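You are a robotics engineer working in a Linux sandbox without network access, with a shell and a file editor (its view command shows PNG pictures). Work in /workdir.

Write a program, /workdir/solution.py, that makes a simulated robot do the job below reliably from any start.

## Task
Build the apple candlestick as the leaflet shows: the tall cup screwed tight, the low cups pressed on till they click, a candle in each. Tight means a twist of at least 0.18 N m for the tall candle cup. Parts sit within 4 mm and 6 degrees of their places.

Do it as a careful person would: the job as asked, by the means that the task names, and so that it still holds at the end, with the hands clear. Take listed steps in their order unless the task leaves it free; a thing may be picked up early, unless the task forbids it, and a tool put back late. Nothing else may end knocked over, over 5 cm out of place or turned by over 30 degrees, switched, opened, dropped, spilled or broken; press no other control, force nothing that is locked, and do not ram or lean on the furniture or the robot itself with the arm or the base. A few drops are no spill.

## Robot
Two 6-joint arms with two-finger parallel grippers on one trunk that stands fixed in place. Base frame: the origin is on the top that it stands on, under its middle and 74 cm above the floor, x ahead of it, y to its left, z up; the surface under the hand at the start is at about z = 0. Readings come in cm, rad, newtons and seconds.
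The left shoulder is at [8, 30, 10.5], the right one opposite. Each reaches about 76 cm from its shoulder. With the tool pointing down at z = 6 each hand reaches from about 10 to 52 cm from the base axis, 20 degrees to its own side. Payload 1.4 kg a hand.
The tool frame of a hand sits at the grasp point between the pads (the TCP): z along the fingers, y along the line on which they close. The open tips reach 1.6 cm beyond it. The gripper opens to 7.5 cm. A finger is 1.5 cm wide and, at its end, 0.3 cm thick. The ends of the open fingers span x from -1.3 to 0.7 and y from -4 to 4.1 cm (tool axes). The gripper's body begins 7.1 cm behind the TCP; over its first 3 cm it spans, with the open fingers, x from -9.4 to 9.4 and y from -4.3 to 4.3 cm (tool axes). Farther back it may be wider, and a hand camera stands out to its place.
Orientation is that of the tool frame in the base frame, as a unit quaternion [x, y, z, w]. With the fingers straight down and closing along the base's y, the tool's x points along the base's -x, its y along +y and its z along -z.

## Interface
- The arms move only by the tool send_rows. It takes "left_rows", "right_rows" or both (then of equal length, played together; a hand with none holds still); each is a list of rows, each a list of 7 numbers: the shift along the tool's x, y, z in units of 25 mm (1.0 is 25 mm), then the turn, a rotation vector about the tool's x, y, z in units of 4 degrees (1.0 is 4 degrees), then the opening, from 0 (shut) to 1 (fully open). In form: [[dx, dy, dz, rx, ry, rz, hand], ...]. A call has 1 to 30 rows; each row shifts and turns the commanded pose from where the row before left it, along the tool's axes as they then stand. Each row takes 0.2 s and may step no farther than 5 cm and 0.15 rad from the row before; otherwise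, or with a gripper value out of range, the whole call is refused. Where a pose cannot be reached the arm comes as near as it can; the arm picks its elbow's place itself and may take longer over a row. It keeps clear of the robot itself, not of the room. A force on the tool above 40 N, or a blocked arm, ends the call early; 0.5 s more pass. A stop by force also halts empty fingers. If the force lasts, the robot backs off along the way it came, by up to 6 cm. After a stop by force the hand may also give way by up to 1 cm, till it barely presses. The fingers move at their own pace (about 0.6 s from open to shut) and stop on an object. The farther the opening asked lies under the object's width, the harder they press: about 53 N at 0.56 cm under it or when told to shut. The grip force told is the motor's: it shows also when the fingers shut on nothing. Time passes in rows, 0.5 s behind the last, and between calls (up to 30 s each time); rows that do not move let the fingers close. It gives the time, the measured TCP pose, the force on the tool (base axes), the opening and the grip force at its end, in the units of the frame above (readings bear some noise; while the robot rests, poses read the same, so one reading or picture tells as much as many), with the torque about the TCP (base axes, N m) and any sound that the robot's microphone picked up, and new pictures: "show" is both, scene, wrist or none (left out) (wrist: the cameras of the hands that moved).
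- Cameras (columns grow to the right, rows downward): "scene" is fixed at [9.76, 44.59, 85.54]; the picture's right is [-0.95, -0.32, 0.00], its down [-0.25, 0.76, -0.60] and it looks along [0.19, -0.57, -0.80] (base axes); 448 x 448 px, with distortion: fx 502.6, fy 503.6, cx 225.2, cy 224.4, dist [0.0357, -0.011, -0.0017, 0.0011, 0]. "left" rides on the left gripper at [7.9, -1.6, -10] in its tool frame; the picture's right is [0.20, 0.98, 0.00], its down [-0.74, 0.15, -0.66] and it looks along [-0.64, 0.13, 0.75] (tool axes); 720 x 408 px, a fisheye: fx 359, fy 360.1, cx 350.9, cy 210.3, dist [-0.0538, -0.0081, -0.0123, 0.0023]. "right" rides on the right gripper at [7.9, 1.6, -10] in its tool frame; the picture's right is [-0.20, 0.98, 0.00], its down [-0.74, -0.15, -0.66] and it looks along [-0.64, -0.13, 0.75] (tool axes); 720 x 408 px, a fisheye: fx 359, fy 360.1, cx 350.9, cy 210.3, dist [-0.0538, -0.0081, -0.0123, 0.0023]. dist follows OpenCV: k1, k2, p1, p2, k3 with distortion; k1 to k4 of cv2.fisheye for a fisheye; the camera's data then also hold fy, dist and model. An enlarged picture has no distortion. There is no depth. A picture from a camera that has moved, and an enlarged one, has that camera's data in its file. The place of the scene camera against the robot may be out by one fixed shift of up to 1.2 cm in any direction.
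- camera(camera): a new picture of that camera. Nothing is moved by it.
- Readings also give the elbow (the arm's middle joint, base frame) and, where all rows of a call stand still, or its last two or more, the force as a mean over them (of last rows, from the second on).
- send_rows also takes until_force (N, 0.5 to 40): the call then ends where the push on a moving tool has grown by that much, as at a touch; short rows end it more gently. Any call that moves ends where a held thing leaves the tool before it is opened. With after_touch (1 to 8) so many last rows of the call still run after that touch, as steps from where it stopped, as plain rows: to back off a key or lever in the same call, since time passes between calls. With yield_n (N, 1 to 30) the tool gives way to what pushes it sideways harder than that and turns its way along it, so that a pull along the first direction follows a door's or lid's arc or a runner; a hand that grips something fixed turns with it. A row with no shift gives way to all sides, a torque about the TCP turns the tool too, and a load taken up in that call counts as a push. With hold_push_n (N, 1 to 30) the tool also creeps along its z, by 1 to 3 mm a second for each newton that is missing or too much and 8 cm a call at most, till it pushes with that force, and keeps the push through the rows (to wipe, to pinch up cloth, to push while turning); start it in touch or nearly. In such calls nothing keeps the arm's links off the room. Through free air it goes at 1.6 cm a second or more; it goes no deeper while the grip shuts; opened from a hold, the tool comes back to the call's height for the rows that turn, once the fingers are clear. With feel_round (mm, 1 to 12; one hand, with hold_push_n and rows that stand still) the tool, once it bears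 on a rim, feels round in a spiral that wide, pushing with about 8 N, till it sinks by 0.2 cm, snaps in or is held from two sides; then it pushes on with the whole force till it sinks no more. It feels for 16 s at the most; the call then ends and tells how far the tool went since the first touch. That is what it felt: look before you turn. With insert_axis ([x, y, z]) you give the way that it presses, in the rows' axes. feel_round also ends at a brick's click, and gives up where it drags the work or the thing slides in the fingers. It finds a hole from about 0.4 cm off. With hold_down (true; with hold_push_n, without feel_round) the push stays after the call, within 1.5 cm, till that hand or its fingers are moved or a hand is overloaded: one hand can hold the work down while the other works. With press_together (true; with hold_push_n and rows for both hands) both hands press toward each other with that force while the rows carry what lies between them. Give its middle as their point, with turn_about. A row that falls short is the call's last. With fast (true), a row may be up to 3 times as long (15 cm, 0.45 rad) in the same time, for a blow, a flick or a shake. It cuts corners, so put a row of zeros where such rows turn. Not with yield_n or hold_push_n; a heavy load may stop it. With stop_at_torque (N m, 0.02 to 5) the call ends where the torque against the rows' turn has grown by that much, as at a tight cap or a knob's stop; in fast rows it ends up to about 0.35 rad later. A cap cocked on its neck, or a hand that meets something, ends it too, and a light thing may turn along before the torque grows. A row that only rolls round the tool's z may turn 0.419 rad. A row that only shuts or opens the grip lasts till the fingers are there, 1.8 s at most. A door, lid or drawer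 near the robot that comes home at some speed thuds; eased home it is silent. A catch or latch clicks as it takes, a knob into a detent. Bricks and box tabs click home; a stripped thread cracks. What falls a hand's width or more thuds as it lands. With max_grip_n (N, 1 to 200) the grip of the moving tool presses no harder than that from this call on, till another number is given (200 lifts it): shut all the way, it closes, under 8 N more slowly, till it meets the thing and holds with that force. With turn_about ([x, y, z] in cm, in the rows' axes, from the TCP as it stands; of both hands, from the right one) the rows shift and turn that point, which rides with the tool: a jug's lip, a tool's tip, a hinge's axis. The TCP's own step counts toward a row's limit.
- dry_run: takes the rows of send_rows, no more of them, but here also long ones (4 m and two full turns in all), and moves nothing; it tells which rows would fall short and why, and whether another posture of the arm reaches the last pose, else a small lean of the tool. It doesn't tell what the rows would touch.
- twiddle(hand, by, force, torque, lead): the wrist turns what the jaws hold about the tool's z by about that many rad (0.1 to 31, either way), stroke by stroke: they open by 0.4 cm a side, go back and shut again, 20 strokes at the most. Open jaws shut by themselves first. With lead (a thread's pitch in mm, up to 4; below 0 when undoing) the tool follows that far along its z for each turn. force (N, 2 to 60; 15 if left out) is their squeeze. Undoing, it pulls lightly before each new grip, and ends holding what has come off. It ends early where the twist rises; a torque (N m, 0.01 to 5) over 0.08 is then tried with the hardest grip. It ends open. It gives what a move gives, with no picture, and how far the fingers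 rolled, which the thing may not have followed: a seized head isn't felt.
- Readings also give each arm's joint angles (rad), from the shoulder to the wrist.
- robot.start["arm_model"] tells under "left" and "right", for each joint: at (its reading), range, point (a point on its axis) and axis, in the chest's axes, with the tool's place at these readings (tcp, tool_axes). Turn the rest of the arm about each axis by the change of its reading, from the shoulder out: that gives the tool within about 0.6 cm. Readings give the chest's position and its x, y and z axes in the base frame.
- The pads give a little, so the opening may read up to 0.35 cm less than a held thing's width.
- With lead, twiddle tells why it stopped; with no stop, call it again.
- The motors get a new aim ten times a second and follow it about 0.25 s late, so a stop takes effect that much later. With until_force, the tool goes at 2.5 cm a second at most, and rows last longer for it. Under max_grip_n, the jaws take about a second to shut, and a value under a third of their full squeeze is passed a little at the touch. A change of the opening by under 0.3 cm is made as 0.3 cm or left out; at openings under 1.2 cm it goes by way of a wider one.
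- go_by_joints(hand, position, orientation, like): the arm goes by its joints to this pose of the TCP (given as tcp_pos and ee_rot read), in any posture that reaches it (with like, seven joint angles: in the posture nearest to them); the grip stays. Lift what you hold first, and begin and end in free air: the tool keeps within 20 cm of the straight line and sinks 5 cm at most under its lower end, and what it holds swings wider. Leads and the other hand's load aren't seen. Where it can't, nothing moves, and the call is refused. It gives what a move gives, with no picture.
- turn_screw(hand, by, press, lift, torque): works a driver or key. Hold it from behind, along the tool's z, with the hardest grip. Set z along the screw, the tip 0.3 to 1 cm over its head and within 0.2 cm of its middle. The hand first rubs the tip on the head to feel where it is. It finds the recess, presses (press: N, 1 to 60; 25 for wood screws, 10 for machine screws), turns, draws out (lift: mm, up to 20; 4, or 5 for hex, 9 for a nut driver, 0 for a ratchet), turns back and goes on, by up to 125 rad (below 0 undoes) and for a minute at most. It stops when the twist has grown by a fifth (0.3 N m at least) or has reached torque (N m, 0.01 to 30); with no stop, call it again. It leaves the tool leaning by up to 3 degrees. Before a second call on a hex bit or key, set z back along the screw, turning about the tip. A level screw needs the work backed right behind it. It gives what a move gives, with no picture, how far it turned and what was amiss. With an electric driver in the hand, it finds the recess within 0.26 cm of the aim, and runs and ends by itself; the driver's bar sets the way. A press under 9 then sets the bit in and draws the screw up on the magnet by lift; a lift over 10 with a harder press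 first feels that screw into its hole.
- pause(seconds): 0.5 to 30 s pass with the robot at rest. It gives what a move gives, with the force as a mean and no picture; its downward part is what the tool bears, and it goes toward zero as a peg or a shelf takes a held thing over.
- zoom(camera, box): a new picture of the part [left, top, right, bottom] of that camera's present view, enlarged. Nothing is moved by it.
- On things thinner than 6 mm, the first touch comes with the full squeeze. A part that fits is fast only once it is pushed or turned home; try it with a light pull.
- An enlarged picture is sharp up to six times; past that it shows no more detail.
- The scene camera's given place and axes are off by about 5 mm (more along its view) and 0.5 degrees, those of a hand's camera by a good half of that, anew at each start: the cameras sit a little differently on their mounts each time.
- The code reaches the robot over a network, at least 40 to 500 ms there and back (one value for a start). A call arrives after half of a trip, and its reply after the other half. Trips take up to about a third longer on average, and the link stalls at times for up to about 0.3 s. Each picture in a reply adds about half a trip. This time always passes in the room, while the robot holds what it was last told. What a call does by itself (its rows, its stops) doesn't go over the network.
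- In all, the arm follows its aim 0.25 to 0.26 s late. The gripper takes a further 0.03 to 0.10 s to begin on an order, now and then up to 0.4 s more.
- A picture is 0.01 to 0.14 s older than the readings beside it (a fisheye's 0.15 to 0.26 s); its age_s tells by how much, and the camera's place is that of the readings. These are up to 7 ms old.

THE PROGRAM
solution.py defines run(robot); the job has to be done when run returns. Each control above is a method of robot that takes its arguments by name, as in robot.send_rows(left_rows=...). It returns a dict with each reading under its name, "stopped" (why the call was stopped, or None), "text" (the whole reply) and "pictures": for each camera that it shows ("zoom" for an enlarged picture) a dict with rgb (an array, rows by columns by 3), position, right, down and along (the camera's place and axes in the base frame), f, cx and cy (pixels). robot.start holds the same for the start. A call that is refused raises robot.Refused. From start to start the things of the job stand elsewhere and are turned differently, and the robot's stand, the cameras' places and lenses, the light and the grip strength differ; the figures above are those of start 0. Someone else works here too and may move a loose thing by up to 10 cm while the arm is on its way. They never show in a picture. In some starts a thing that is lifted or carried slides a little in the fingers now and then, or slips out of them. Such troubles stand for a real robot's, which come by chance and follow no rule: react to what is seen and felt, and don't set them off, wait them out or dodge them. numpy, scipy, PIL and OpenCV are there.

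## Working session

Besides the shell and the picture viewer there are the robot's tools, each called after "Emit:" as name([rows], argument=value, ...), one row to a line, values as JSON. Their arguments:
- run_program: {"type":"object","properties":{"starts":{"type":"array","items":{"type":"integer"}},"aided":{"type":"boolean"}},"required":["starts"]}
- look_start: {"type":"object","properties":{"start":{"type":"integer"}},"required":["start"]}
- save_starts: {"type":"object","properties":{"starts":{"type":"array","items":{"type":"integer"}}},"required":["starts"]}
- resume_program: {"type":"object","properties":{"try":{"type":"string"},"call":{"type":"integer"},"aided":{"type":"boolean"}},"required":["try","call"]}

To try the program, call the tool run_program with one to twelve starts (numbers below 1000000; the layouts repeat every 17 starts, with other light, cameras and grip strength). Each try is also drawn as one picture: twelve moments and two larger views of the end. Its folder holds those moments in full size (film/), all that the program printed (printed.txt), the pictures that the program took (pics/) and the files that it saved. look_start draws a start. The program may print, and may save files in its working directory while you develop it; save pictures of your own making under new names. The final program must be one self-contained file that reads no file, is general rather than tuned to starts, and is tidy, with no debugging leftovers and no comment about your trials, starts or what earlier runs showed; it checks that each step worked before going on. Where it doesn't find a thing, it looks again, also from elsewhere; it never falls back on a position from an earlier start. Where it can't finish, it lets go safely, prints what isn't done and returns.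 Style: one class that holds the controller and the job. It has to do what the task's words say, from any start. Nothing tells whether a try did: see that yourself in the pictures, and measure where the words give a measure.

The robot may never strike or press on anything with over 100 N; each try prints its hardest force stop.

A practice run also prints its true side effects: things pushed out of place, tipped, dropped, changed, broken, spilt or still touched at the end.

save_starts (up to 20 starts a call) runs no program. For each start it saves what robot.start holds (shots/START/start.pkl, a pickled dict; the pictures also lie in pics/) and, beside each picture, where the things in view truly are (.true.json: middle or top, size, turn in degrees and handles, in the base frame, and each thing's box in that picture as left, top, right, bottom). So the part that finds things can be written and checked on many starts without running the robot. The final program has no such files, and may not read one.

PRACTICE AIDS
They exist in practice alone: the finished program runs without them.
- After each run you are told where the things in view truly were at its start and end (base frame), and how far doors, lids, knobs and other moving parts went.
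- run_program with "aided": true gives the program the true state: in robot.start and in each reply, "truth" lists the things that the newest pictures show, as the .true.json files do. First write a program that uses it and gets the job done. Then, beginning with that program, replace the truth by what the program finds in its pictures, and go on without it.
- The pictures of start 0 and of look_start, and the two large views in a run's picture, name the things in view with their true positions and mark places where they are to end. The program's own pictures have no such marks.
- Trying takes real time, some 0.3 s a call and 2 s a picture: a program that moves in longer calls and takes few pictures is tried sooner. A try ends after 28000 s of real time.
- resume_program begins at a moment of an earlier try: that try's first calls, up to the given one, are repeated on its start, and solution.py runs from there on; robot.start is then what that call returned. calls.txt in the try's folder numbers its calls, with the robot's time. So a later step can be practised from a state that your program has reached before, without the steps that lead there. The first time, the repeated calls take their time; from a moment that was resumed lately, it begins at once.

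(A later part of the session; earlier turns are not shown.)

Emit:
run_program(starts=[5])

```text
start 5: the program ran to its end; ended at 1 s after 8 calls; force stops 0; side effects: none; picture: runs/002_start5/film.png
truly, at the start (base frame, cm): candlestick foot middle [32.7, 12.5, 9.1], turned -88.0 degrees; red apple bead middle [17.6, 17.7, 3.5], turned -53.0 degrees; long candle arm middle [38.5, 32.7, 2.5], turned -88.0 degrees; yellow apple bead middle [9.0, 8.2, 2.3], turned -101.0 degrees; short candle arm middle [31.5, 32.5, 2.5], turned -88.0 degrees; short candle middle [33.7, -1.5, 6.2], turned -88.0 degrees; short candle middle [33.9, -7.0, 6.2], turned -88.0 degrees; short candle middle [34.0, -12.4, 6.2], turned -88.0 degrees; short candle middle [39.8, -4.0, 6.2], turned -88.0 degrees; short candle middle [40.0, -9.4, 6.2], turned -88.0 degrees; tall candle cup middle [34.0, -17.7, 2.9], turned -179.0 degrees; low candle cup middle [28.1, 0.9, 2.9], turned -88.0 degrees; low candle cup middle [38.5, 1.8, 2.9], turned 165.0 degrees; low candle cup middle [20.2, -16.5, 2.9], turned -70.0 degrees; low candle cup middle [39.5, -17.5, 2.9], turned 5.0 degrees; candlestick work board middle [30.7, 12.5, 1.5], turned -88.0 degrees
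truly, at the end (base frame, cm): candlestick foot middle [32.7, 12.5, 9.1], turned -88.0 degrees; red apple bead middle [17.6, 17.7, 3.5], turned -53.0 degrees; long candle arm middle [38.5, 32.7, 2.5], turned -88.0 degrees; yellow apple bead middle [9.0, 8.2, 2.3], turned -101.0 degrees; short candle arm middle [31.5, 32.5, 2.5], turned -88.0 degrees; short candle middle [33.7, -1.5, 6.2], turned -88.0 degrees; short candle middle [33.9, -7.0, 6.2], turned -88.0 degrees; short candle middle [34.0, -12.4, 6.2], turned -88.0 degrees; short candle middle [39.8, -4.0, 6.2], turned -88.0 degrees; short candle middle [40.0, -9.4, 6.2], turned -88.0 degrees; tall candle cup middle [34.0, -17.7, 2.9], turned -179.0 degrees; low candle cup middle [28.1, 0.9, 2.9], turned -88.0 degrees; low candle cup middle [38.5, 1.8, 2.9], turned 165.0 degrees; low candle cup middle [20.2, -16.5, 2.9], turned -70.0 degrees; low candle cup middle [39.5, -17.5, 2.9], turned 5.0 degrees; candlestick work board middle [30.7, 12.5, 1.5], turned -88.0 degrees
{'position': array([-13.53, -30.95,  90.01]), 'right': array([ 0.6501, -0.7599,  0.    ]), 'down': array([-0.6188, -0.5294, -0.5804]), 'along': array([ 0.441 ,  0.3773, -0.8144]), 'f': 972.6, 'cx': 79.7, 'cy': 365.0, 'age_s': 0.046, 'rgb': (448, 448, 3)} 1.64 times; it has an f, cx and cy of its own
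{'position': array([-13.53, -30.95,  90.01]), 'right': array([ 0.6501, -0.7599,  0.    ]), 'down': array([-0.6188, -0.5294, -0.5804]), 'along': array([ 0.441 ,  0.3773, -0.8144]), 'f': 2420.6, 'cx': 0.9, 'cy': 769.3, 'age_s': 0.079, 'rgb': (448, 448, 3)} 4.08 times; it has an f, cx and cy of its own
{'position': array([-13.53, -30.95,  90.01]), 'right': array([ 0.6501, -0.7599,  0.    ]), 'down': array([-0.6188, -0.5294, -0.5804]), 'along': array([ 0.441 ,  0.3773, -0.8144]), 'f': 2085.5, 'cx': -331.5, 'cy': 539.5, 'age_s': 0.036, 'rgb': (448, 448, 3)} 3.52 times; it has an f, cx and cy of its own
{'position': array([-13.53, -30.95,  90.01]), 'right': array([ 0.6501, -0.7599,  0.    ]), 'down': array([-0.6188, -0.5294, -0.5804]), 'along': array([ 0.441 ,  0.3773, -0.8144]), 'f': 2418.9, 'cx': 41.4, 'cy': 506.0, 'age_s': 0.059, 'rgb': (448, 448, 3)} 4.08 times; it has an f, cx and cy of its own
{'position': array([-13.53, -30.95,  90.01]), 'right': array([ 0.6501, -0.7599,  0.    ]), 'down': array([-0.6188, -0.5294, -0.5804]), 'along': array([ 0.441 ,  0.3773, -0.8144]), 'f': 2219.6, 'cx': -279.0, 'cy': 277.5, 'age_s': 0.082, 'rgb': (448, 448, 3)} 3.74 times; it has an f, cx and cy of its own
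{'position': array([-13.53, -30.95,  90.01]), 'right': array([ 0.6501, -0.7599,  0.    ]), 'down': array([-0.6188, -0.5294, -0.5804]), 'along': array([ 0.441 ,  0.3773, -0.8144]), 'f': 2415.4, 'cx': 306.2, 'cy': 262.0, 'age_s': 0.039, 'rgb': (448, 448, 3)} 4.08 times; it has an f, cx and cy of its own
{'position': array([-13.53, -30.95,  90.01]), 'right': array([ 0.6501, -0.7599,  0.    ]), 'down': array([-0.6188, -0.5294, -0.5804]), 'along': array([ 0.441 ,  0.3773, -0.8144]), 'f': 1663.6, 'cx': 490.6, 'cy': 375.8, 'age_s': 0.072, 'rgb': (448, 448, 3)} 2.81 times; it has an f, cx and cy of its own
{'position': array([-13.53, -30.95,  90.01]), 'right': array([ 0.6501, -0.7599,  0.    ]), 'down': array([-0.6188, -0.5294, -0.5804]), 'along': array([ 0.441 ,  0.3773, -0.8144]), 'f': 1402.4, 'cx': -11.3, 'cy': 33.8, 'age_s': 0.038, 'rgb': (448, 448, 3)} 2.37 times; it has an f, cx and cy of its own
```

```bash
cd /workdir; ls -R runs/002_start5; cat runs/002_start5/calls.txt; mkdir -p dev; cat > dev/mont.py <<'E'
import sys,cv2,numpy as np
def mont(ims,cols,scale=1):
    h=max(i.shape[0] for i in ims);w=max(i.shape[1] for i in ims)
    rows=(len(ims)+cols-1)//cols
    o=np.zeros((rows*h,cols*w,3),np.uint8)
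    for k,i in enumerate(ims): o[k//cols*h:k//cols*h+i.shape[0],k%cols*w:k%cols*w+i.shape[1]]=i
    if scale!=1:o=cv2.resize(o,None,fx=scale,fy=scale,interpolation=cv2.INTER_AREA if scale<1 else cv2.INTER_CUBIC)
    return o
if __name__=='__main__':
    cv2.imwrite('/workdir/pics/m.png',mont([cv2.imread(f) for f in sys.argv[3:]],int(sys.argv[1]),float(sys.argv[2])))
E
python3 dev/mont.py 4 1 runs/002_start5/z*.png
```

```text
runs/002_start5:
calls.txt
film
film.png
pics
printed.txt
solution.py
z0.png
z1.png
z2.png
z3.png
z4.png
z5.png
z6.png
z7.png

runs/002_start5/film:
00_0s.png
01_0s.png
02_0s.png
03_0s.png
04_0s.png
05_0s.png
06_1s.png
07_1s.png
08_1s.png
09_1s.png
10_1s.png
11_1s.png

runs/002_start5/pics:
000_left.json
000_left.png
000_right.json
000_right.png
000_scene.json
000_scene.png
001_zoom.json
001_zoom.png
002_zoom.json
002_zoom.png
003_zoom.json
003_zoom.png
004_zoom.json
004_zoom.png
005_zoom.json
005_zoom.png
006_zoom.json
006_zoom.png
007_zoom.json
007_zoom.png
008_zoom.json
008_zoom.png
1 0.1 s zoom
2 0.2 s zoom
3 0.2 s zoom
4 0.3 s zoom
5 0.4 s zoom
6 0.5 s zoom
7 0.6 s zoom
8 0.7 s zoom
```

View /workdir/pics/m.png

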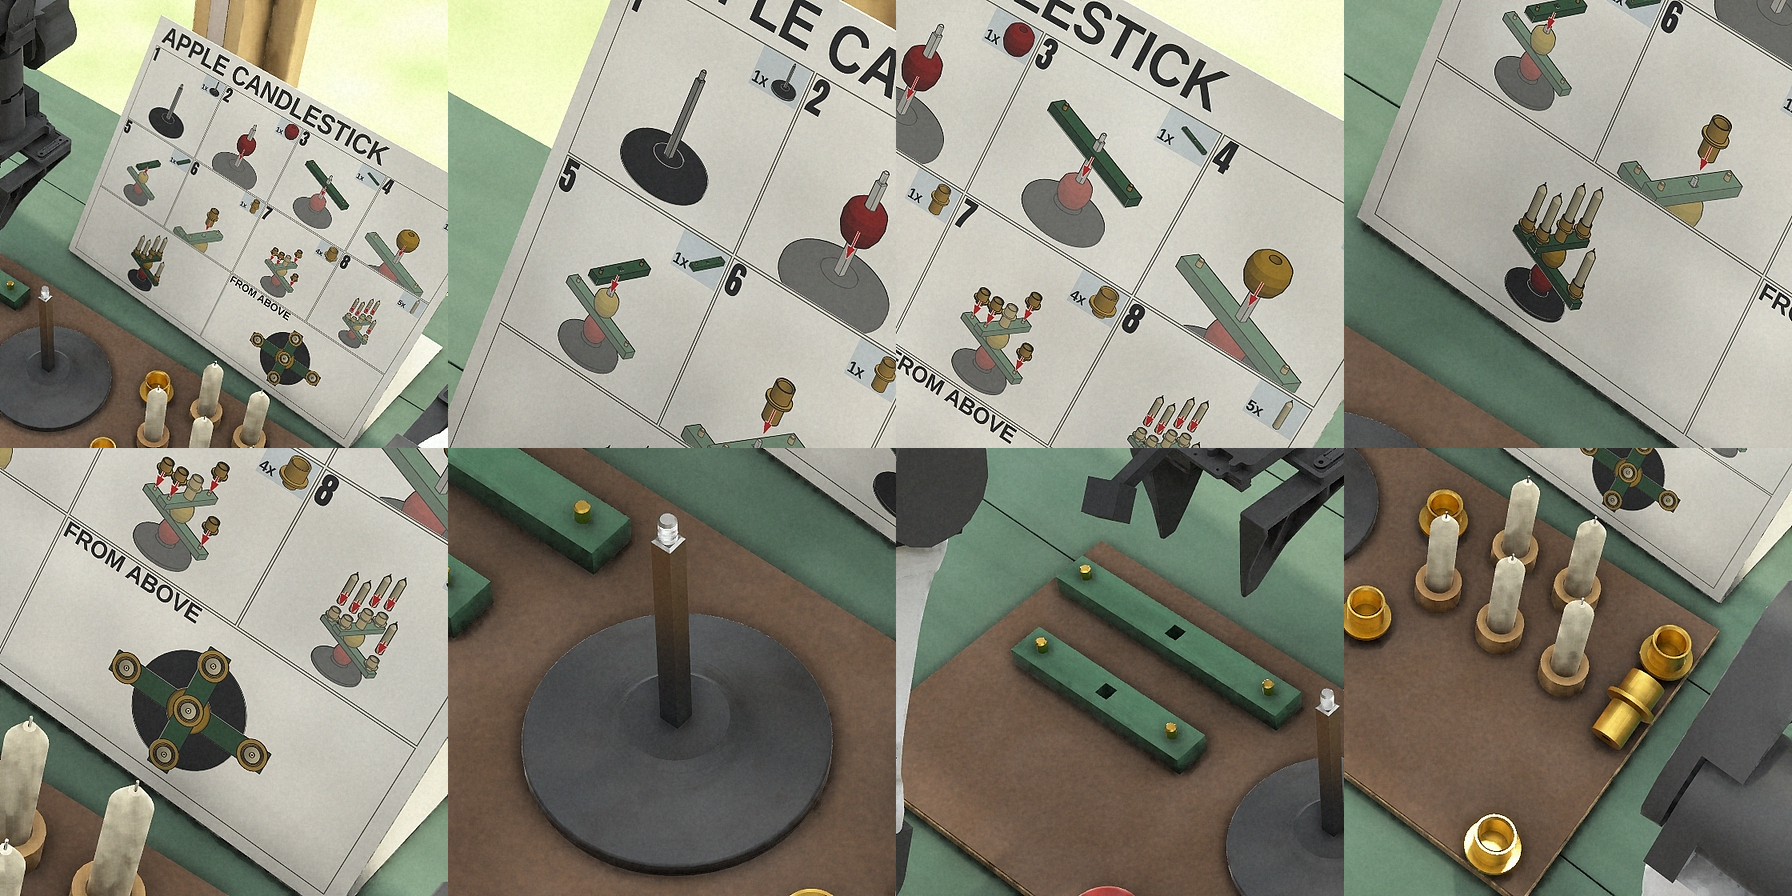

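```bash
cd /workdir
python3 -c "
import pickle,numpy as np
for s in range(17):
    d=pickle.load(open(f'shots/{s}/start.pkl','rb'))
    p=d['pictures']['scene'];l=d['pictures']['left']
    print(s,p['position'],p['f'],p.get('model'),'|',l['f'],l['cx'],l['cy'],l['rgb'].shape,l['dist'],d['left_tcp_pos'],d['right_tcp_pos'],d['chest position'],d['arm_model']['left']['point'][0])
"
cat > solution.py <<'E'
import cv2,time,os,sys
import numpy as np
def run(robot):
    print(os.cpu_count(), sys.version)
    t=time.time()
    print(robot.start.get('truth')[:1])
    def sh(r,n):
        print(n,round(time.time()-t,1),r['clock'],r['right_tcp_pos'],r['right_ee_rot'],r['right_contact_force'],r['right_joint angles'],r['stopped'])
    r=robot.send_rows(right_rows=[[0,0,-0.4,0,0,0,1]]*3);sh(r,'up3');print(r['text'],list(r))
    for i in range(2):
        r=robot.send_rows(right_rows=[[0,0,0,0,0,0,1]]);sh(r,'0')
    for i in range(8):
        r=robot.send_rows(right_rows=[[0,0.04,0,0,0,0,1]]);sh(r,'y+1mm')
    for i in range(8):
        r=robot.send_rows(right_rows=[[0,-0.04,0,0,0,0,1]]);sh(r,'y-1mm')
    r=robot.dry_run(right_rows=[[0,0,-4,0,0,0,1]]);print(r)
    r=robot.go_by_joints(hand='right',position=[30,-20,25],orientation=[0,0.9239,0,0.3827]);sh(r,'gbj');print(r['text'])
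    r=robot.send_rows(right_rows=[[0,0,0,0,0,0,1]]);sh(r,'0')
    r=robot.pause(seconds=20);sh(r,'pause')
    r=robot.camera(camera='right');print(time.time()-t,list(r),r['text'])
    r=robot.zoom(camera='right',box=[250,100,450,300]);print(time.time()-t,r['text'],{k:(v if k!='rgb' else v.shape) for k,v in r['pictures']['zoom'].items()})
    r=robot.zoom(camera='right',box=[500,100,700,200]);print(time.time()-t,r['text'],{k:(v if k!='rgb' else v.shape) for k,v in r['pictures']['zoom'].items()})
    r=robot.zoom(camera='right',box=[0,0,720,408]);print(time.time()-t,r['text'],{k:(v if k!='rgb' else v.shape) for k,v in r['pictures']['zoom'].items()})
    r=robot.camera(camera='scene');print(time.time()-t, time.time())
E
```

```text
0 [ 9.76 44.59 85.54] 502.6 radial | 359.0 350.9 210.3 (408, 720, 3) [-0.0538 -0.0081 -0.0123  0.0023] [39.69, 29.56, 10.93] [39.86, -29.52, 11.92] [0.0, 0.02, 10.5] [6.0, 30.0, -4.09]
1 [-17.61  61.02 106.35] 592.7 radial | 359.0 350.9 210.3 (408, 720, 3) [-0.0538 -0.0081 -0.0123  0.0023] [39.79, 29.52, 11.29] [39.71, -29.55, 11.9] [0.01, 0.01, 10.51] [6.0, 30.0, -4.09]
2 [-11.23  41.59  81.33] 487.1 radial | 359.0 350.9 210.3 (408, 720, 3) [-0.0538 -0.0081 -0.0123  0.0023] [39.5, 29.49, 11.3] [39.76, -29.48, 11.88] [0.01, -0.0, 10.49] [6.0, 30.0, -4.09]
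3 [ 10.22  -3.85 102.32] 468.6 radial | 359.0 350.9 210.3 (408, 720, 3) [-0.0538 -0.0081 -0.0123  0.0023] [39.73, 29.55, 11.2] [39.9, -29.53, 11.89] [0.01, 0.02, 10.5] [6.0, 30.0, -4.09]
4 [ 5.08 47.93 85.02] 421.9 radial | 359.0 350.9 210.3 (408, 720, 3) [-0.0538 -0.0081 -0.0123  0.0023] [39.76, 29.52, 12.48] [39.62, -29.56, 12.63] [-0.02, -0.02, 10.48] [6.0, 30.0, -4.09]
5 [-13.53 -30.95  90.01] 592.7 radial | 359.0 350.9 210.3 (408, 720, 3) [-0.0538 -0.0081 -0.0123  0.0023] [39.69, 29.56, 12.44] [39.86, -29.65, 12.68] [0.01, -0.02, 10.49] [6.0, 30.0, -4.09]
6 [ 0.51 20.85 99.21] 457.3 radial | 359.0 350.9 210.3 (408, 720, 3) [-0.0538 -0.0081 -0.0123  0.0023] [39.88, 29.55, 11.3] [39.76, -29.51, 11.94] [-0.0, -0.03, 10.51] [6.0, 30.0, -4.09]
7 [-101.55 -132.81  121.96] 592.7 radial | 359.0 350.9 210.3 (408, 720, 3) [-0.0538 -0.0081 -0.0123  0.0023] [39.18, 29.59, 12.54] [39.77, -29.6, 12.7] [0.01, -0.0, 10.51] [6.0, 30.0, -4.09]
8 [-31.04  67.22  89.99] 592.7 radial | 359.0 350.9 210.3 (408, 720, 3) [-0.0538 -0.0081 -0.0123  0.0023] [39.66, 29.51, 11.34] [39.64, -29.54, 12.01] [-0.02, 0.01, 10.5] [6.0, 30.0, -4.09]
9 [-27.23 -77.25 101.27] 592.7 radial | 359.0 350.9 210.3 (408, 720, 3) [-0.0538 -0.0081 -0.0123  0.0023] [39.75, 29.5, 12.61] [39.82, -29.49, 12.29] [-0.01, 0.0, 10.5] [6.0, 30.0, -4.09]
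10 [-13.04  69.15 111.9 ] 592.7 radial | 359.0 350.9 210.3 (408, 720, 3) [-0.0538 -0.0081 -0.0123  0.0023] [39.77, 29.55, 12.31] [39.88, -29.56, 12.65] [0.0, 0.0, 10.48] [6.0, 30.0, -4.09]
11 [-27.76 -42.08  69.49] 364.3 radial | 359.0 350.9 210.3 (408, 720, 3) [-0.0538 -0.0081 -0.0123  0.0023] [39.25, 29.57, 11.57] [39.75, -29.54, 11.94] [0.0, -0.0, 10.51] [6.0, 30.0, -4.09]
12 [-33.23  67.64  95.32] 592.7 radial | 359.0 350.9 210.3 (408, 720, 3) [-0.0538 -0.0081 -0.0123  0.0023] [39.69, 29.51, 11.55] [39.79, -29.66, 12.22] [-0.01, -0.0, 10.5] [6.0, 30.0, -4.09]
13 [-27.27 -42.67  61.97] 401.0 radial | 359.0 350.9 210.3 (408, 720, 3) [-0.0538 -0.0081 -0.0123  0.0023] [39.68, 29.49, 11.29] [39.63, -29.62, 11.96] [-0.0, -0.01, 10.49] [6.0, 30.0, -4.09]
14 [-19.03 -41.94  76.72] 592.7 radial | 359.0 350.9 210.3 (408, 720, 3) [-0.0538 -0.0081 -0.0123  0.0023] [39.49, 29.49, 11.66] [39.8, -29.52, 11.91] [-0.01, -0.01, 10.51] [6.0, 30.0, -4.09]
15 [-16.5   45.69  78.  ] 548.8 radial | 359.0 350.9 210.3 (408, 720, 3) [-0.0538 -0.0081 -0.0123  0.0023] [39.66, 29.55, 11.46] [39.54, -29.62, 12.1] [-0.01, 0.02, 10.49] [6.0, 30.0, -4.09]
16 [-21.94  56.96  59.3 ] 457.2 radial | 359.0 350.9 210.3 (408, 720, 3) [-0.0538 -0.0081 -0.0123  0.0023] [39.78, 29.5, 10.64] [39.84, -29.58, 12.28] [-0.0, 0.01, 10.53] [6.0, 30.0, -4.09]
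```

Emit:
run_program(starts=[5], aided=true)

```text
start 5: the program ran to its end; ended at 38 s after 28 calls; force stops 0; side effects: none; picture: runs/003_start5/film.png
truly, at the start (base frame, cm): candlestick foot middle [32.7, 12.5, 9.1], turned -88.0 degrees; red apple bead middle [17.6, 17.7, 3.5], turned -53.0 degrees; long candle arm middle [38.5, 32.7, 2.5], turned -88.0 degrees; yellow apple bead middle [9.0, 8.2, 2.3], turned -101.0 degrees; short candle arm middle [31.5, 32.5, 2.5], turned -88.0 degrees; short candle middle [33.7, -1.5, 6.2], turned -88.0 degrees; short candle middle [33.9, -7.0, 6.2], turned -88.0 degrees; short candle middle [34.0, -12.4, 6.2], turned -88.0 degrees; short candle middle [39.8, -4.0, 6.2], turned -88.0 degrees; short candle middle [40.0, -9.4, 6.2], turned -88.0 degrees; tall candle cup middle [34.0, -17.7, 2.9], turned -179.0 degrees; low candle cup middle [28.1, 0.9, 2.9], turned -88.0 degrees; low candle cup middle [38.5, 1.8, 2.9], turned 165.0 degrees; low candle cup middle [20.2, -16.5, 2.9], turned -70.0 degrees; low candle cup middle [39.5, -17.5, 2.9], turned 5.0 degrees; candlestick work board middle [30.7, 12.5, 1.5], turned -88.0 degrees
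truly, at the end (base frame, cm): candlestick foot middle [32.7, 12.5, 9.1], turned -88.0 degrees; red apple bead middle [17.6, 17.7, 3.5], turned -53.0 degrees; long candle arm middle [38.5, 32.7, 2.5], turned -88.0 degrees; yellow apple bead middle [9.0, 8.2, 2.3], turned -101.0 degrees; short candle arm middle [31.5, 32.5, 2.5], turned -88.0 degrees; short candle middle [33.7, -1.5, 6.2], turned -88.0 degrees; short candle middle [33.9, -7.0, 6.2], turned -88.0 degrees; short candle middle [34.0, -12.4, 6.2], turned -88.0 degrees; short candle middle [39.8, -4.0, 6.2], turned -88.0 degrees; short candle middle [40.0, -9.4, 6.2], turned -88.0 degrees; tall candle cup middle [34.0, -17.7, 2.9], turned -179.0 degrees; low candle cup middle [28.1, 0.9, 2.9], turned -88.0 degrees; low candle cup middle [38.5, 1.8, 2.9], turned 165.0 degrees; low candle cup middle [20.2, -16.5, 2.9], turned -70.0 degrees; low candle cup middle [39.5, -17.5, 2.9], turned 5.0 degrees; candlestick work board middle [30.7, 12.5, 1.5], turned -88.0 degrees
p_z': [1.2, 4.6]}, {'name': 'low candle cup', 'centre': [39.5, -17.5, 2.9], 'size': [3.7, 3.7, 3.4], 'yaw': 5.0, 'tilt': 0, 'foot_top_z': [1.2, 4.6]}, {'name': 'candlestick work board', 'centre': [30.7, 12.5, 1.5], 'size': [64.0, 26.0, 3.0], 'yaw': -88.0, 'tilt': 0, 'foot_top_z': [0.0, 3.0]}], 'pictures': {}}
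gbj 9.9 16.3 [30.36, -19.75, 24.7] [-0.004, 0.925, 0.007, 0.379] [0.5, -0.3, 0.8] [0.564, -0.424, 0.0, 1.796, 1.07, 1.941, 0.417] None
clock: 16.3
left_tcp_pos: [39.69, 29.54, 12.44]
left_ee_rot: [-0.003, 1.0, -0.003, -0.007]
left_contact_force: [0.4, 0.2, 0.7]
left_torque: [0.0, 0.0, 0.01]
left_gripper_width: 7.5
left_grasp_force: 0.1
left_joint angles: [0.009, 0.443, 0.0, 1.286, 1.428, 1.564, 0.012]
left_elbow: [19.3, 29.9, 34.31]
right_tcp_pos: [30.36, -19.75, 24.7]
right_ee_rot: [-0.004, 0.925, 0.007, 0.379]
right_contact_force: [0.5, -0.3, 0.8]
right_torque: [0.02, 0.01, 0.05]
right_gripper_width: 7.5
right_grasp_force: 0.0
right_joint angles: [0.564, -0.424, 0.0, 1.796, 1.07, 1.941, 0.417]
right_elbow: [-1.49, -34.7, 34.61]
chest position: [0.01, -0.02, 10.49]
chest axes: [[1.0, -0.0001, 0.0], [0.0001, 1.0, 0.0], [0.0, 0.0, 1.0]]
0 10.3 17.1 [30.25, -19.86, 24.35] [-0.006, 0.926, 0.0, 0.376] [-0.4, -0.2, -1.8] [0.569, -0.424, 0.0, 1.806, 1.072, 1.953, 0.419] None
pause 20.4 37.6 [30.2, -19.8, 24.59] [-0.005, 0.926, 0.001, 0.379] [0.3, 0.1, -0.8] [0.572, -0.426, 0.0, 1.799, 1.075, 1.953, 0.421] None
21.787851333618164 ['stopped', 'text', 'taken', 'truth', 'pictures'] taken
22.990773677825928 3.35 times; it has an f, cx and cy of its own {'position': array([ 17.61, -18.23,  26.26]), 'right': array([0.134 , 0.9809, 0.141 ]), 'down': array([ 0.0671, -0.1509,  0.9863]), 'along': array([ 0.9887, -0.1227, -0.086 ]), 'f': 1204.4, 'cx': 363.1, 'cy': 399.2, 'age_s': 0.214, 'rgb': (720, 720, 3)}
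24.249319314956665 0.95 times; it has an f, cx and cy of its own {'position': array([ 17.61, -18.23,  26.26]), 'right': array([0.134 , 0.9809, 0.141 ]), 'down': array([ 0.0671, -0.1509,  0.9863]), 'along': array([ 0.9887, -0.1227, -0.086 ]), 'f': 340.6, 'cx': -10.6, 'cy': 730.4, 'age_s': 0.224, 'rgb': (720, 720, 3)}
25.294177293777466 0.47 times; it has an f, cx and cy of its own {'position': array([ 17.61, -18.23,  26.26]), 'right': array([0.134 , 0.9809, 0.141 ]), 'down': array([ 0.0671, -0.151 ,  0.9863]), 'along': array([ 0.9887, -0.1227, -0.086 ]), 'f': 167.9, 'cx': 359.9, 'cy': 359.9, 'age_s': 0.224, 'rgb': (720, 720, 3)}
25.819153547286987 1798704595.806049
```

```bash
cd /workdir; grep -v '^left_\|^right_\|^chest\|^clock' runs/003_start5/printed.txt | cut -c1-260 | head -30; ls runs/003_start5/pics; python3 dev/mont.py 2 0.8 runs/003_start5/pics/00[1-9]*{right,zoom}.png
```

```text
2 3.13.15 (main, Aug  5 2026, 12:25:43) [GCC 15.3.0]
[{'name': 'candlestick foot', 'centre': [32.7, 12.5, 9.1], 'size': [14.0, 14.0, 15.7], 'yaw': -88.0, 'tilt': 0, 'foot_top_z': [1.2, 16.9]}]
up3 0.7 1.2 [39.82, -29.71, 14.58] [-0.01, 1.0, 0.003, -0.011] [-2.3, 0.7, -0.8] [0.007, 0.469, 0.0, 1.166, 1.531, 1.564, -0.012] None
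right hand out of reach, approached as far as the arm can: row 3 (row 3: joint 4 at its end (1 is at the shoulder); short by 1.0 cm and 0.0 rad)
right joints allow a turn about the tool's z of: [2.094, -2.094]
0 1.1 1.9 [39.82, -29.64, 14.55] [-0.01, 1.0, 0.003, -0.011] [-0.3, 0.1, -0.2] [0.009, 0.468, 0.0, 1.168, 1.529, 1.564, -0.012] None
0 1.5 2.7 [39.82, -29.64, 14.55] [-0.01, 1.0, 0.003, -0.011] [-0.7, -0.1, -0.8] [0.009, 0.468, 0.0, 1.166, 1.529, 1.564, -0.012] None
y+1mm 2.0 3.5 [39.83, -29.6, 14.56] [-0.01, 1.0, 0.003, -0.01] [-1.9, 0.0, -0.9] [0.009, 0.468, 0.0, 1.164, 1.531, 1.564, -0.012] None
y+1mm 2.4 4.2 [39.81, -29.55, 14.57] [-0.011, 1.0, 0.003, -0.01] [-1.2, 0.3, -0.2] [0.01, 0.468, 0.0, 1.166, 1.529, 1.564, -0.012] None
y+1mm 2.8 5.0 [39.81, -29.54, 14.57] [-0.011, 1.0, 0.003, -0.01] [-0.7, -0.3, -0.2] [0.01, 0.468, 0.0, 1.166, 1.529, 1.564, -0.012] None
y+1mm 3.2 5.8 [39.84, -29.45, 14.59] [-0.011, 1.0, 0.003, -0.01] [-1.4, 0.6, 0.4] [0.014, 0.468, 0.0, 1.164, 1.529, 1.564, -0.009] None
y+1mm 3.8 6.5 [39.84, -29.34, 14.59] [-0.011, 1.0, 0.003, -0.01] [0.4, 0.5, 0.1] [0.016, 0.468, 0.0, 1.164, 1.531, 1.564, -0.007] None
y+1mm 4.3 7.3 [39.82, -29.24, 14.59] [-0.012, 1.0, 0.003, -0.01] [-1.5, -0.2, -1.3] [0.019, 0.468, 0.0, 1.164, 1.531, 1.564, -0.005] None
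y+1mm 4.7 8.1 [39.84, -29.14, 14.6] [-0.012, 1.0, 0.003, -0.01] [0.2, -0.3, -0.3] [0.023, 0.468, 0.0, 1.164, 1.531, 1.564, -0.002] None
y+1mm 5.1 8.8 [39.84, -29.04, 14.63] [-0.012, 1.0, 0.003, -0.01] [-0.6, -0.2, -0.7] [0.024, 0.469, 0.0, 1.164, 1.531, 1.564, 0.0] None
y-1mm 5.6 9.6 [39.84, -29.04, 14.63] [-0.012, 1.0, 0.003, -0.01] [-0.3, 0.1, -0.3] [0.024, 0.468, 0.0, 1.164, 1.531, 1.564, 0.0] None
y-1mm 6.0 10.4 [39.84, -29.08, 14.63] [-0.011, 1.0, 0.003, -0.01] [-0.1, 0.8, 0.5] [0.023, 0.468, 0.0, 1.164, 1.531, 1.564, 0.0] None
y-1mm 6.4 11.1 [39.85, -29.16, 14.61] [-0.01, 1.0, 0.003, -0.01] [-0.9, -0.6, -1.3] [0.021, 0.468, 0.0, 1.164, 1.531, 1.564, 0.0] None
y-1mm 7.0 11.9 [39.86, -29.15, 14.61] [-0.01, 1.0, 0.003, -0.01] [-1.3, -0.5, -0.2] [0.021, 0.469, 0.0, 1.164, 1.531, 1.564, 0.0] None
y-1mm 7.5 12.7 [39.85, -29.18, 14.6] [-0.01, 1.0, 0.003, -0.01] [-0.5, 0.0, 0.2] [0.021, 0.468, 0.0, 1.164, 1.529, 1.564, 0.0] None
y-1mm 7.9 13.4 [39.82, -29.22, 14.64] [-0.01, 1.0, 0.003, -0.01] [-0.5, 0.4, 0.0] [0.019, 0.469, 0.0, 1.162, 1.532, 1.564, 0.0] None
y-1mm 8.3 14.2 [39.82, -29.32, 14.64] [-0.009, 1.0, 0.003, -0.011] [0.1, 0.2, -0.2] [0.016, 0.468, 0.0, 1.164, 1.531, 1.564, -0.002] None
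y-1mm 8.7 14.9 [39.84, -29.46, 14.63] [-0.009, 1.0, 0.003, -0.011] [-1.9, 0.8, -0.9] [0.012, 0.469, 0.0, 1.162, 1.531, 1.564, -0.003] None
{'stopped': None, 'text': 'right hand would fall short: row 1 (row 1: joint 4 at its end (1 is at the shoulder); short by 10.0 cm and 0.0 rad; no clear posture reaches the last pose from here; it does with the tool turned by [0.384, -0.367, -0.017] rad about t
gbj 9.9 16.3 [30.36, -19.75, 24.7] [-0.004, 0.925, 0.007, 0.379] [0.5, -0.3, 0.8] [0.564, -0.424, 0.0, 1.796, 1.07, 1.941, 0.417] None
0 10.3 17.1 [30.25, -19.86, 24.35] [-0.006, 0.926, 0.0, 0.376] [-0.4, -0.2, -1.8] [0.569, -0.424, 0.0, 1.806, 1.072, 1.953, 0.419] None
pause 20.4 37.6 [30.2, -19.8, 24.59] [-0.005, 0.926, 0.001, 0.379] [0.3, 0.1, -0.8] [0.572, -0.426, 0.0, 1.799, 1.075, 1.953, 0.421] None
21.787851333618164 ['stopped', 'text', 'taken', 'truth', 'pictures'] taken
22.990773677825928 3.35 times; it has an f, cx and cy of its own {'position': array([ 17.61, -18.23,  26.26]), 'right': array([0.134 , 0.9809, 0.141 ]), 'down': array([ 0.0671, -0.1509,  0.9863]), 'along': array([ 0.9887, -0.1227, -0.086 ]), 'f': 1204.4, 'cx':
24.249319314956665 0.95 times; it has an f, cx and cy of its own {'position': array([ 17.61, -18.23,  26.26]), 'right': array([0.134 , 0.9809, 0.141 ]), 'down': array([ 0.0671, -0.1509,  0.9863]), 'along': array([ 0.9887, -0.1227, -0.086 ]), 'f': 340.6, 'cx': 
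000_left.json
000_left.png
000_right.json
000_right.png
000_scene.json
000_scene.png
028_right.json
028_right.png
029_zoom.json
029_zoom.png
030_zoom.json
030_zoom.png
031_zoom.json
031_zoom.png
032_scene.json
032_scene.png[ WARN:0@0.006] global loadsave.cpp:275 findDecoder imread_('runs/003_start5/pics/00[1-9]*right.png'): can't open/read file: check file path/integrity
[ WARN:0@0.006] global loadsave.cpp:275 findDecoder imread_('runs/003_start5/pics/00[1-9]*zoom.png'): can't open/read file: check file path/integrity
Traceback (most recent call last):
  File "/workdir/dev/mont.py", line 10, in <module>
    cv2.imwrite('/workdir/pics/m.png',mont([cv2.imread(f) for f in sys.argv[3:]],int(sys.argv[1]),float(sys.argv[2])))
                                      ~~~~^^^^^^^^^^^^^^^^^^^^^^^^^^^^^^^^^^^^^^^^^^^^^^^^^^^^^^^^^^^^^^^^^^^^^^^^^^^
  File "/workdir/dev/mont.py", line 3, in mont
    h=max(i.shape[0] for i in ims);w=max(i.shape[1] for i in ims)
  File "/workdir/dev/mont.py", line 3, in <genexpr>
    h=max(i.shape[0] for i in ims);w=max(i.shape[1] for i in ims)
          ^^^^^^^
AttributeError: 'NoneType' object has no attribute 'shape'
```

View /workdir/pics/m.png

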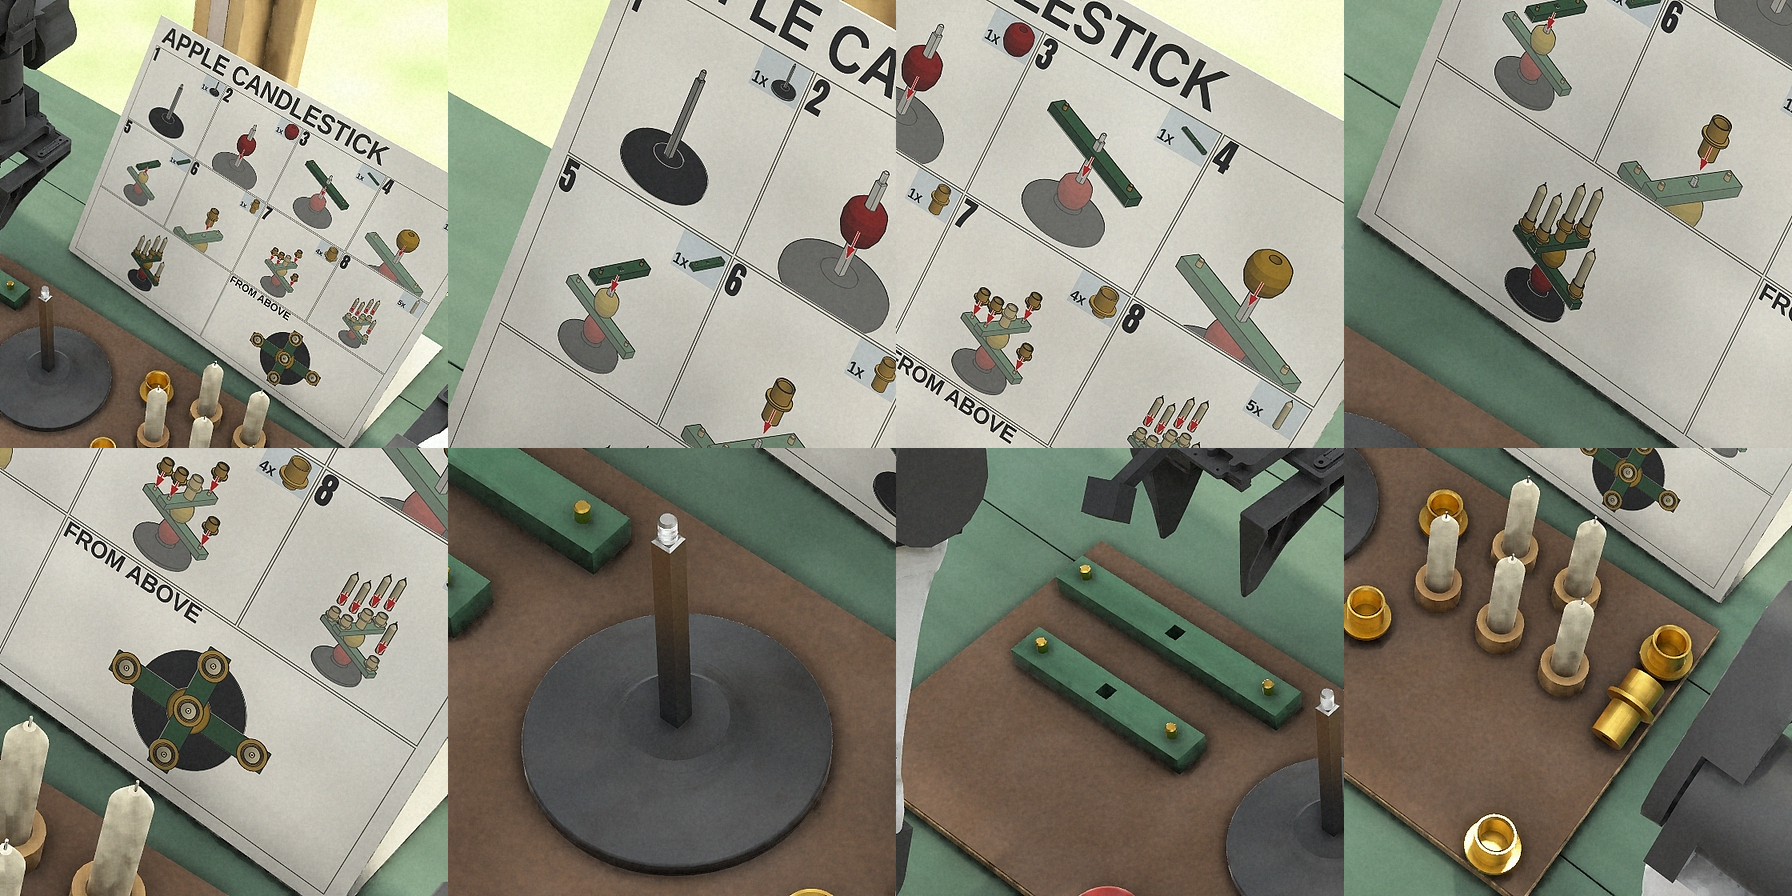

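```bash
cd /workdir; python3 dev/mont.py 3 0.7 runs/003_start5/pics/0[23]*.png
```

```text
(no output)
```

View /workdir/pics/m.png

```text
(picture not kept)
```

```bash
cd /workdir
cat > dev/kin.py <<'E'
import numpy as np, cv2, pickle, time
from scipy.spatial.transform import Rotation as Rot
def pose(R=None,p=(0,0,0)):
    T=np.eye(4)
    if R is not None:T[:3,:3]=R
    T[:3,3]=p
    return T
def rot(v): return cv2.Rodrigues(np.asarray(v,float))[0]
def rv(R): return Rot.from_matrix(R).as_rotvec()
J=[0,1,3,4,5,6]
def fk(m,q):
    T=pose(p=(0,0,10.5))
    for k,j in enumerate(J):
        a=np.array(m['axis'][j]);a=a/np.linalg.norm(a);R=rot(a*(q[k]-m['at'][j]));p=np.array(m['point'][j])
        T=T@pose(R,p-R@p)
    return T@pose(Rot.from_matrix(np.array(m['tool_axes']).T).as_matrix(),m['tcp'])
def tool(head,lean,roll=0):
    return rot([0,0,np.radians(head)])@rot([0,-np.radians(lean),0])@np.diag([-1.,1,-1])@rot([0,0,np.radians(roll)])
def meas(r,h): return pose(Rot.from_quat(r[h+'_ee_rot']).as_matrix(),r[h+'_tcp_pos'])
E
cat > /tmp/a.py <<'E'
import sys;sys.path.insert(0,'/workdir/dev')
from kin import *
np.set_printoptions(precision=4,suppress=True)
for s in (0,5):
  d=pickle.load(open(f'/workdir/shots/{s}/start.pkl','rb'))
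  for h in ('left','right'):
    m=d['arm_model'][h]
    q=[0,0,np.pi/2,0,np.pi/2,0]
    T=pose(p=(0,0,10.5))
    print(h)
    for k,j in enumerate(J):
        a=np.array(m['axis'][j]);a=a/np.linalg.norm(a);R=rot(a*(q[k]-m['at'][j]));p=np.array(m['point'][j])
        print(T[:3,:3]@a,T[:3,:3]@p+T[:3,3])
        T=T@pose(R,p-R@p)
    print(fk(m,q)[:3].T.ravel())
E
python3 /tmp/a.py
```

```text
left
[ 0.  0. -1.] [ 6.   30.    6.41]
[0. 1. 0.] [ 8.0001 29.9957 10.5   ]
[0. 1. 0.] [ 8.0034 29.9945 36.9022]
[0. 1. 0.] [32.5056 30.0025 42.8994]
[ 0. -0.  1.] [39.9059 30.0024 46.8437]
[-1.     -0.0001  0.0001] [43.4271 29.9989 42.8974]
[-0.0001 -0.     -1.     -0.      1.     -0.      1.      0.     -0.0001
 56.5271 30.0039 38.489 ]
right
[0. 0. 1.] [  6.   -30.     6.41]
[0. 1. 0.] [  8.0001 -29.9978  10.5   ]
[0. 1. 0.] [  7.9983 -30.0017  36.8996]
[0. 1. 0.] [ 32.4998 -29.9957  42.9009]
[ 0.      0.0001 -1.    ] [ 39.8947 -29.9992  46.8542]
[ 1.  0. -0.] [ 43.4232 -30.0047  42.8999]
[ -0.       0.      -1.      -0.       1.       0.       1.       0.
  -0.      56.5264 -29.9976  38.5019]
left
[ 0.  0. -1.] [ 6.   30.    6.41]
[0. 1. 0.] [ 8.0001 29.9954 10.5   ]
[0. 1. 0.] [ 7.9959 30.0026 36.9045]
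[0. 1. 0.] [32.4976 29.9957 42.9018]
[-0. -0.  1.] [39.8999 30.0051 46.852 ]
[-1.     -0.0001  0.    ] [43.4289 29.9983 42.904 ]
[-0.     -0.0001 -1.     -0.      1.     -0.0001  1.      0.     -0.
 56.5264 29.9986 38.4983]
right
[0. 0. 1.] [  6.   -30.     6.41]
[0. 1. 0.] [  8.0001 -29.9964  10.5   ]
[ 0.  1. -0.] [  7.9953 -30.0028  36.8992]
[ 0.  1. -0.] [ 32.5006 -29.9987  42.9072]
[ 0.0001 -0.     -1.    ] [ 39.9051 -29.9995  46.8521]
[1.     0.0001 0.0001] [ 43.434  -30.0005  42.9084]
[  0.0001   0.0001  -1.      -0.0001   1.       0.0001   1.       0.0001
   0.0001  56.537  -29.9995  38.5116]
```

```bash
cd /workdir; cat > dev/kin.py <<'E'
import numpy as np, cv2, pickle, time
from scipy.spatial.transform import Rotation as Rot
np.set_printoptions(precision=3,suppress=True,linewidth=170)
def pose(R=None,p=(0,0,0)):
    T=np.eye(4)
    if R is not None:T[:3,:3]=R
    T[:3,3]=p
    return T
def rot(v): return cv2.Rodrigues(np.asarray(v,float))[0]
def rv(R): return Rot.from_matrix(R).as_rotvec()
inv=np.linalg.inv
SIDE={'left':1,'right':-1}
AX=np.array([[0,0,1],[0,1,0],[0,1,0],[0,1,0],[0,0,-1],[1,0,0.]])
OFF=np.array([[6,0,10.5],[2,0,0],[0,0,26.4],[24.5,0,6],[7.4,0,0],[0,0,0.]])
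TIP=pose([[0,0,1],[0,1,0],[-1,0,0]],[16.63,0,-4.4])
LO=np.array([-2.5,-1.536,0.035-np.pi/2,-1.536,-1.536,-2.059]);HI=np.array([2.5,2.059,3.054-np.pi/2,1.536,1.536,2.059])
def frames(h,q):
    T=pose(p=(0,30*SIDE[h],0));o=[]
    for k in range(6):
        T=T@pose(rot(AX[k]*q[k]),OFF[k]);o.append(T)
    return o+[T@TIP]
def fk(h,q): return frames(h,q)[-1]
def joints(r,h):
    a=r[h+'_joint angles'];s=-SIDE[h]
    return np.array([s*a[0],a[1],a[3]-np.pi/2,a[4],s*(a[5]-np.pi/2),s*a[6]])
def ik(h,T):
    F=T@inv(TIP);p=F[:3,3]-[6,30*SIDE[h],10.5]
    q1=np.arctan2(p[1],p[0]);R=rot([0,0,-q1])@F[:3,:3]
    q5=-np.arcsin(R[1,0]);th=np.arctan2(-R[2,0],R[0,0]);q6=np.arctan2(-R[1,2],R[1,1])
    r=np.hypot(p[0],p[1])-2-7.4*np.cos(th);z=p[2]+7.4*np.sin(th);L=np.hypot(24.5,6)
    d=np.hypot(r,z);c=(26.4**2+d*d-L*L)/(2*26.4*d)
    if abs(c)>1:return None
    q2=np.arctan2(r,z)-np.arccos(c)
    f=np.arctan2(-(z-26.4*np.cos(q2)),r-26.4*np.sin(q2))+np.arctan2(6,24.5)
    return np.array([q1,q2,f-q2,th-f,q5,q6])
def tool(head,lean,roll=0):
    return rot([0,0,np.radians(head)])@rot([0,-np.radians(lean),0])@np.diag([-1.,1,-1])@rot([0,0,np.radians(roll)])
def meas(r,h): return pose(Rot.from_quat(r[h+'_ee_rot']).as_matrix(),r[h+'_tcp_pos'])
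def campose(p): return pose(Rot.from_matrix(np.array([p['right'],p['down'],p['along']]).T).as_matrix(),p['position'])
E
cat dev/kin.py > solution.py; cat >> solution.py <<'E'
def run(robot):
    rng=np.random.default_rng(1);log=[];r=robot.start;t0=time.time();print(t0)
    CAM={h:inv(meas(r,h))@campose(r['pictures'][h]) for h in SIDE}
    cmd={h:meas(r,h) for h in SIDE}
    def go(h,T,g=1):
        q0=ik(h,cmd[h]);q1=ik(h,T);n=int(max(np.abs(q1-q0).sum()/0.11,2))+3
        rows=[]
        for i in range(1,n+1):
            u=i/n;u=0.5*u+0.5*(3*u*u-2*u**3)
            N=fk(h,q0+(q1-q0)*u);D=inv(cmd[h])@N;cmd[h]=N
            rows.append([*(D[:3,3]/2.5),*(np.degrees(rv(D[:3,:3]))/4),g])
        rows+=[[0]*6+[g]]*3
        for i in range(0,len(rows),30):
            r=robot.send_rows(**{h+'_rows':np.array(rows[i:i+30]).tolist()})
            if r['stopped'] or 'reach' in r['text']:print(r['stopped'],r['text'][-200:])
        return r
    def park(h): return fk(h,[0.2*SIDE[h],-0.8,0.1,1.3,0,0])
    for h in SIDE: go(h,pose(tool(0,25),[40,30*SIDE[h],20]));go(h,park(h))
    for h in SIDE:
        n=0
        while n<22:
            s=SIDE[h]
            p=np.array([rng.uniform(22,42),s*rng.uniform(-5,35),rng.uniform(21,28)])
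            az=np.degrees(np.arctan2(p[1]-30*s,p[0]-6))
            T=pose(tool(az+rng.uniform(-50,50),rng.uniform(15,50),rng.uniform(-40,40)),p)
            q=ik(h,T)
            if q is None or (q<LO+.05).any() or (q>HI-.05).any() or abs(q[0])>1.0:continue
            n+=1
            r=go(h,T);z=robot.zoom(camera=h,box=[170,10,550,390])['pictures']['zoom']
            E=inv(cmd[h])@meas(r,h)
            print(h,n,q,meas(r,h)[:3,3]-cmd[h][:3,3],np.degrees(rv(E[:3,:3])),r[h+'_contact_force'],z['f'])
            log.append(dict(h=h,r={k:v for k,v in r.items() if k!='pictures'},z=z,cmd=cmd[h]))
        go(h,park(h))
    pickle.dump((CAM,log),open('log.pkl','wb'));print(time.time())
E
```

```text
(no output)
```

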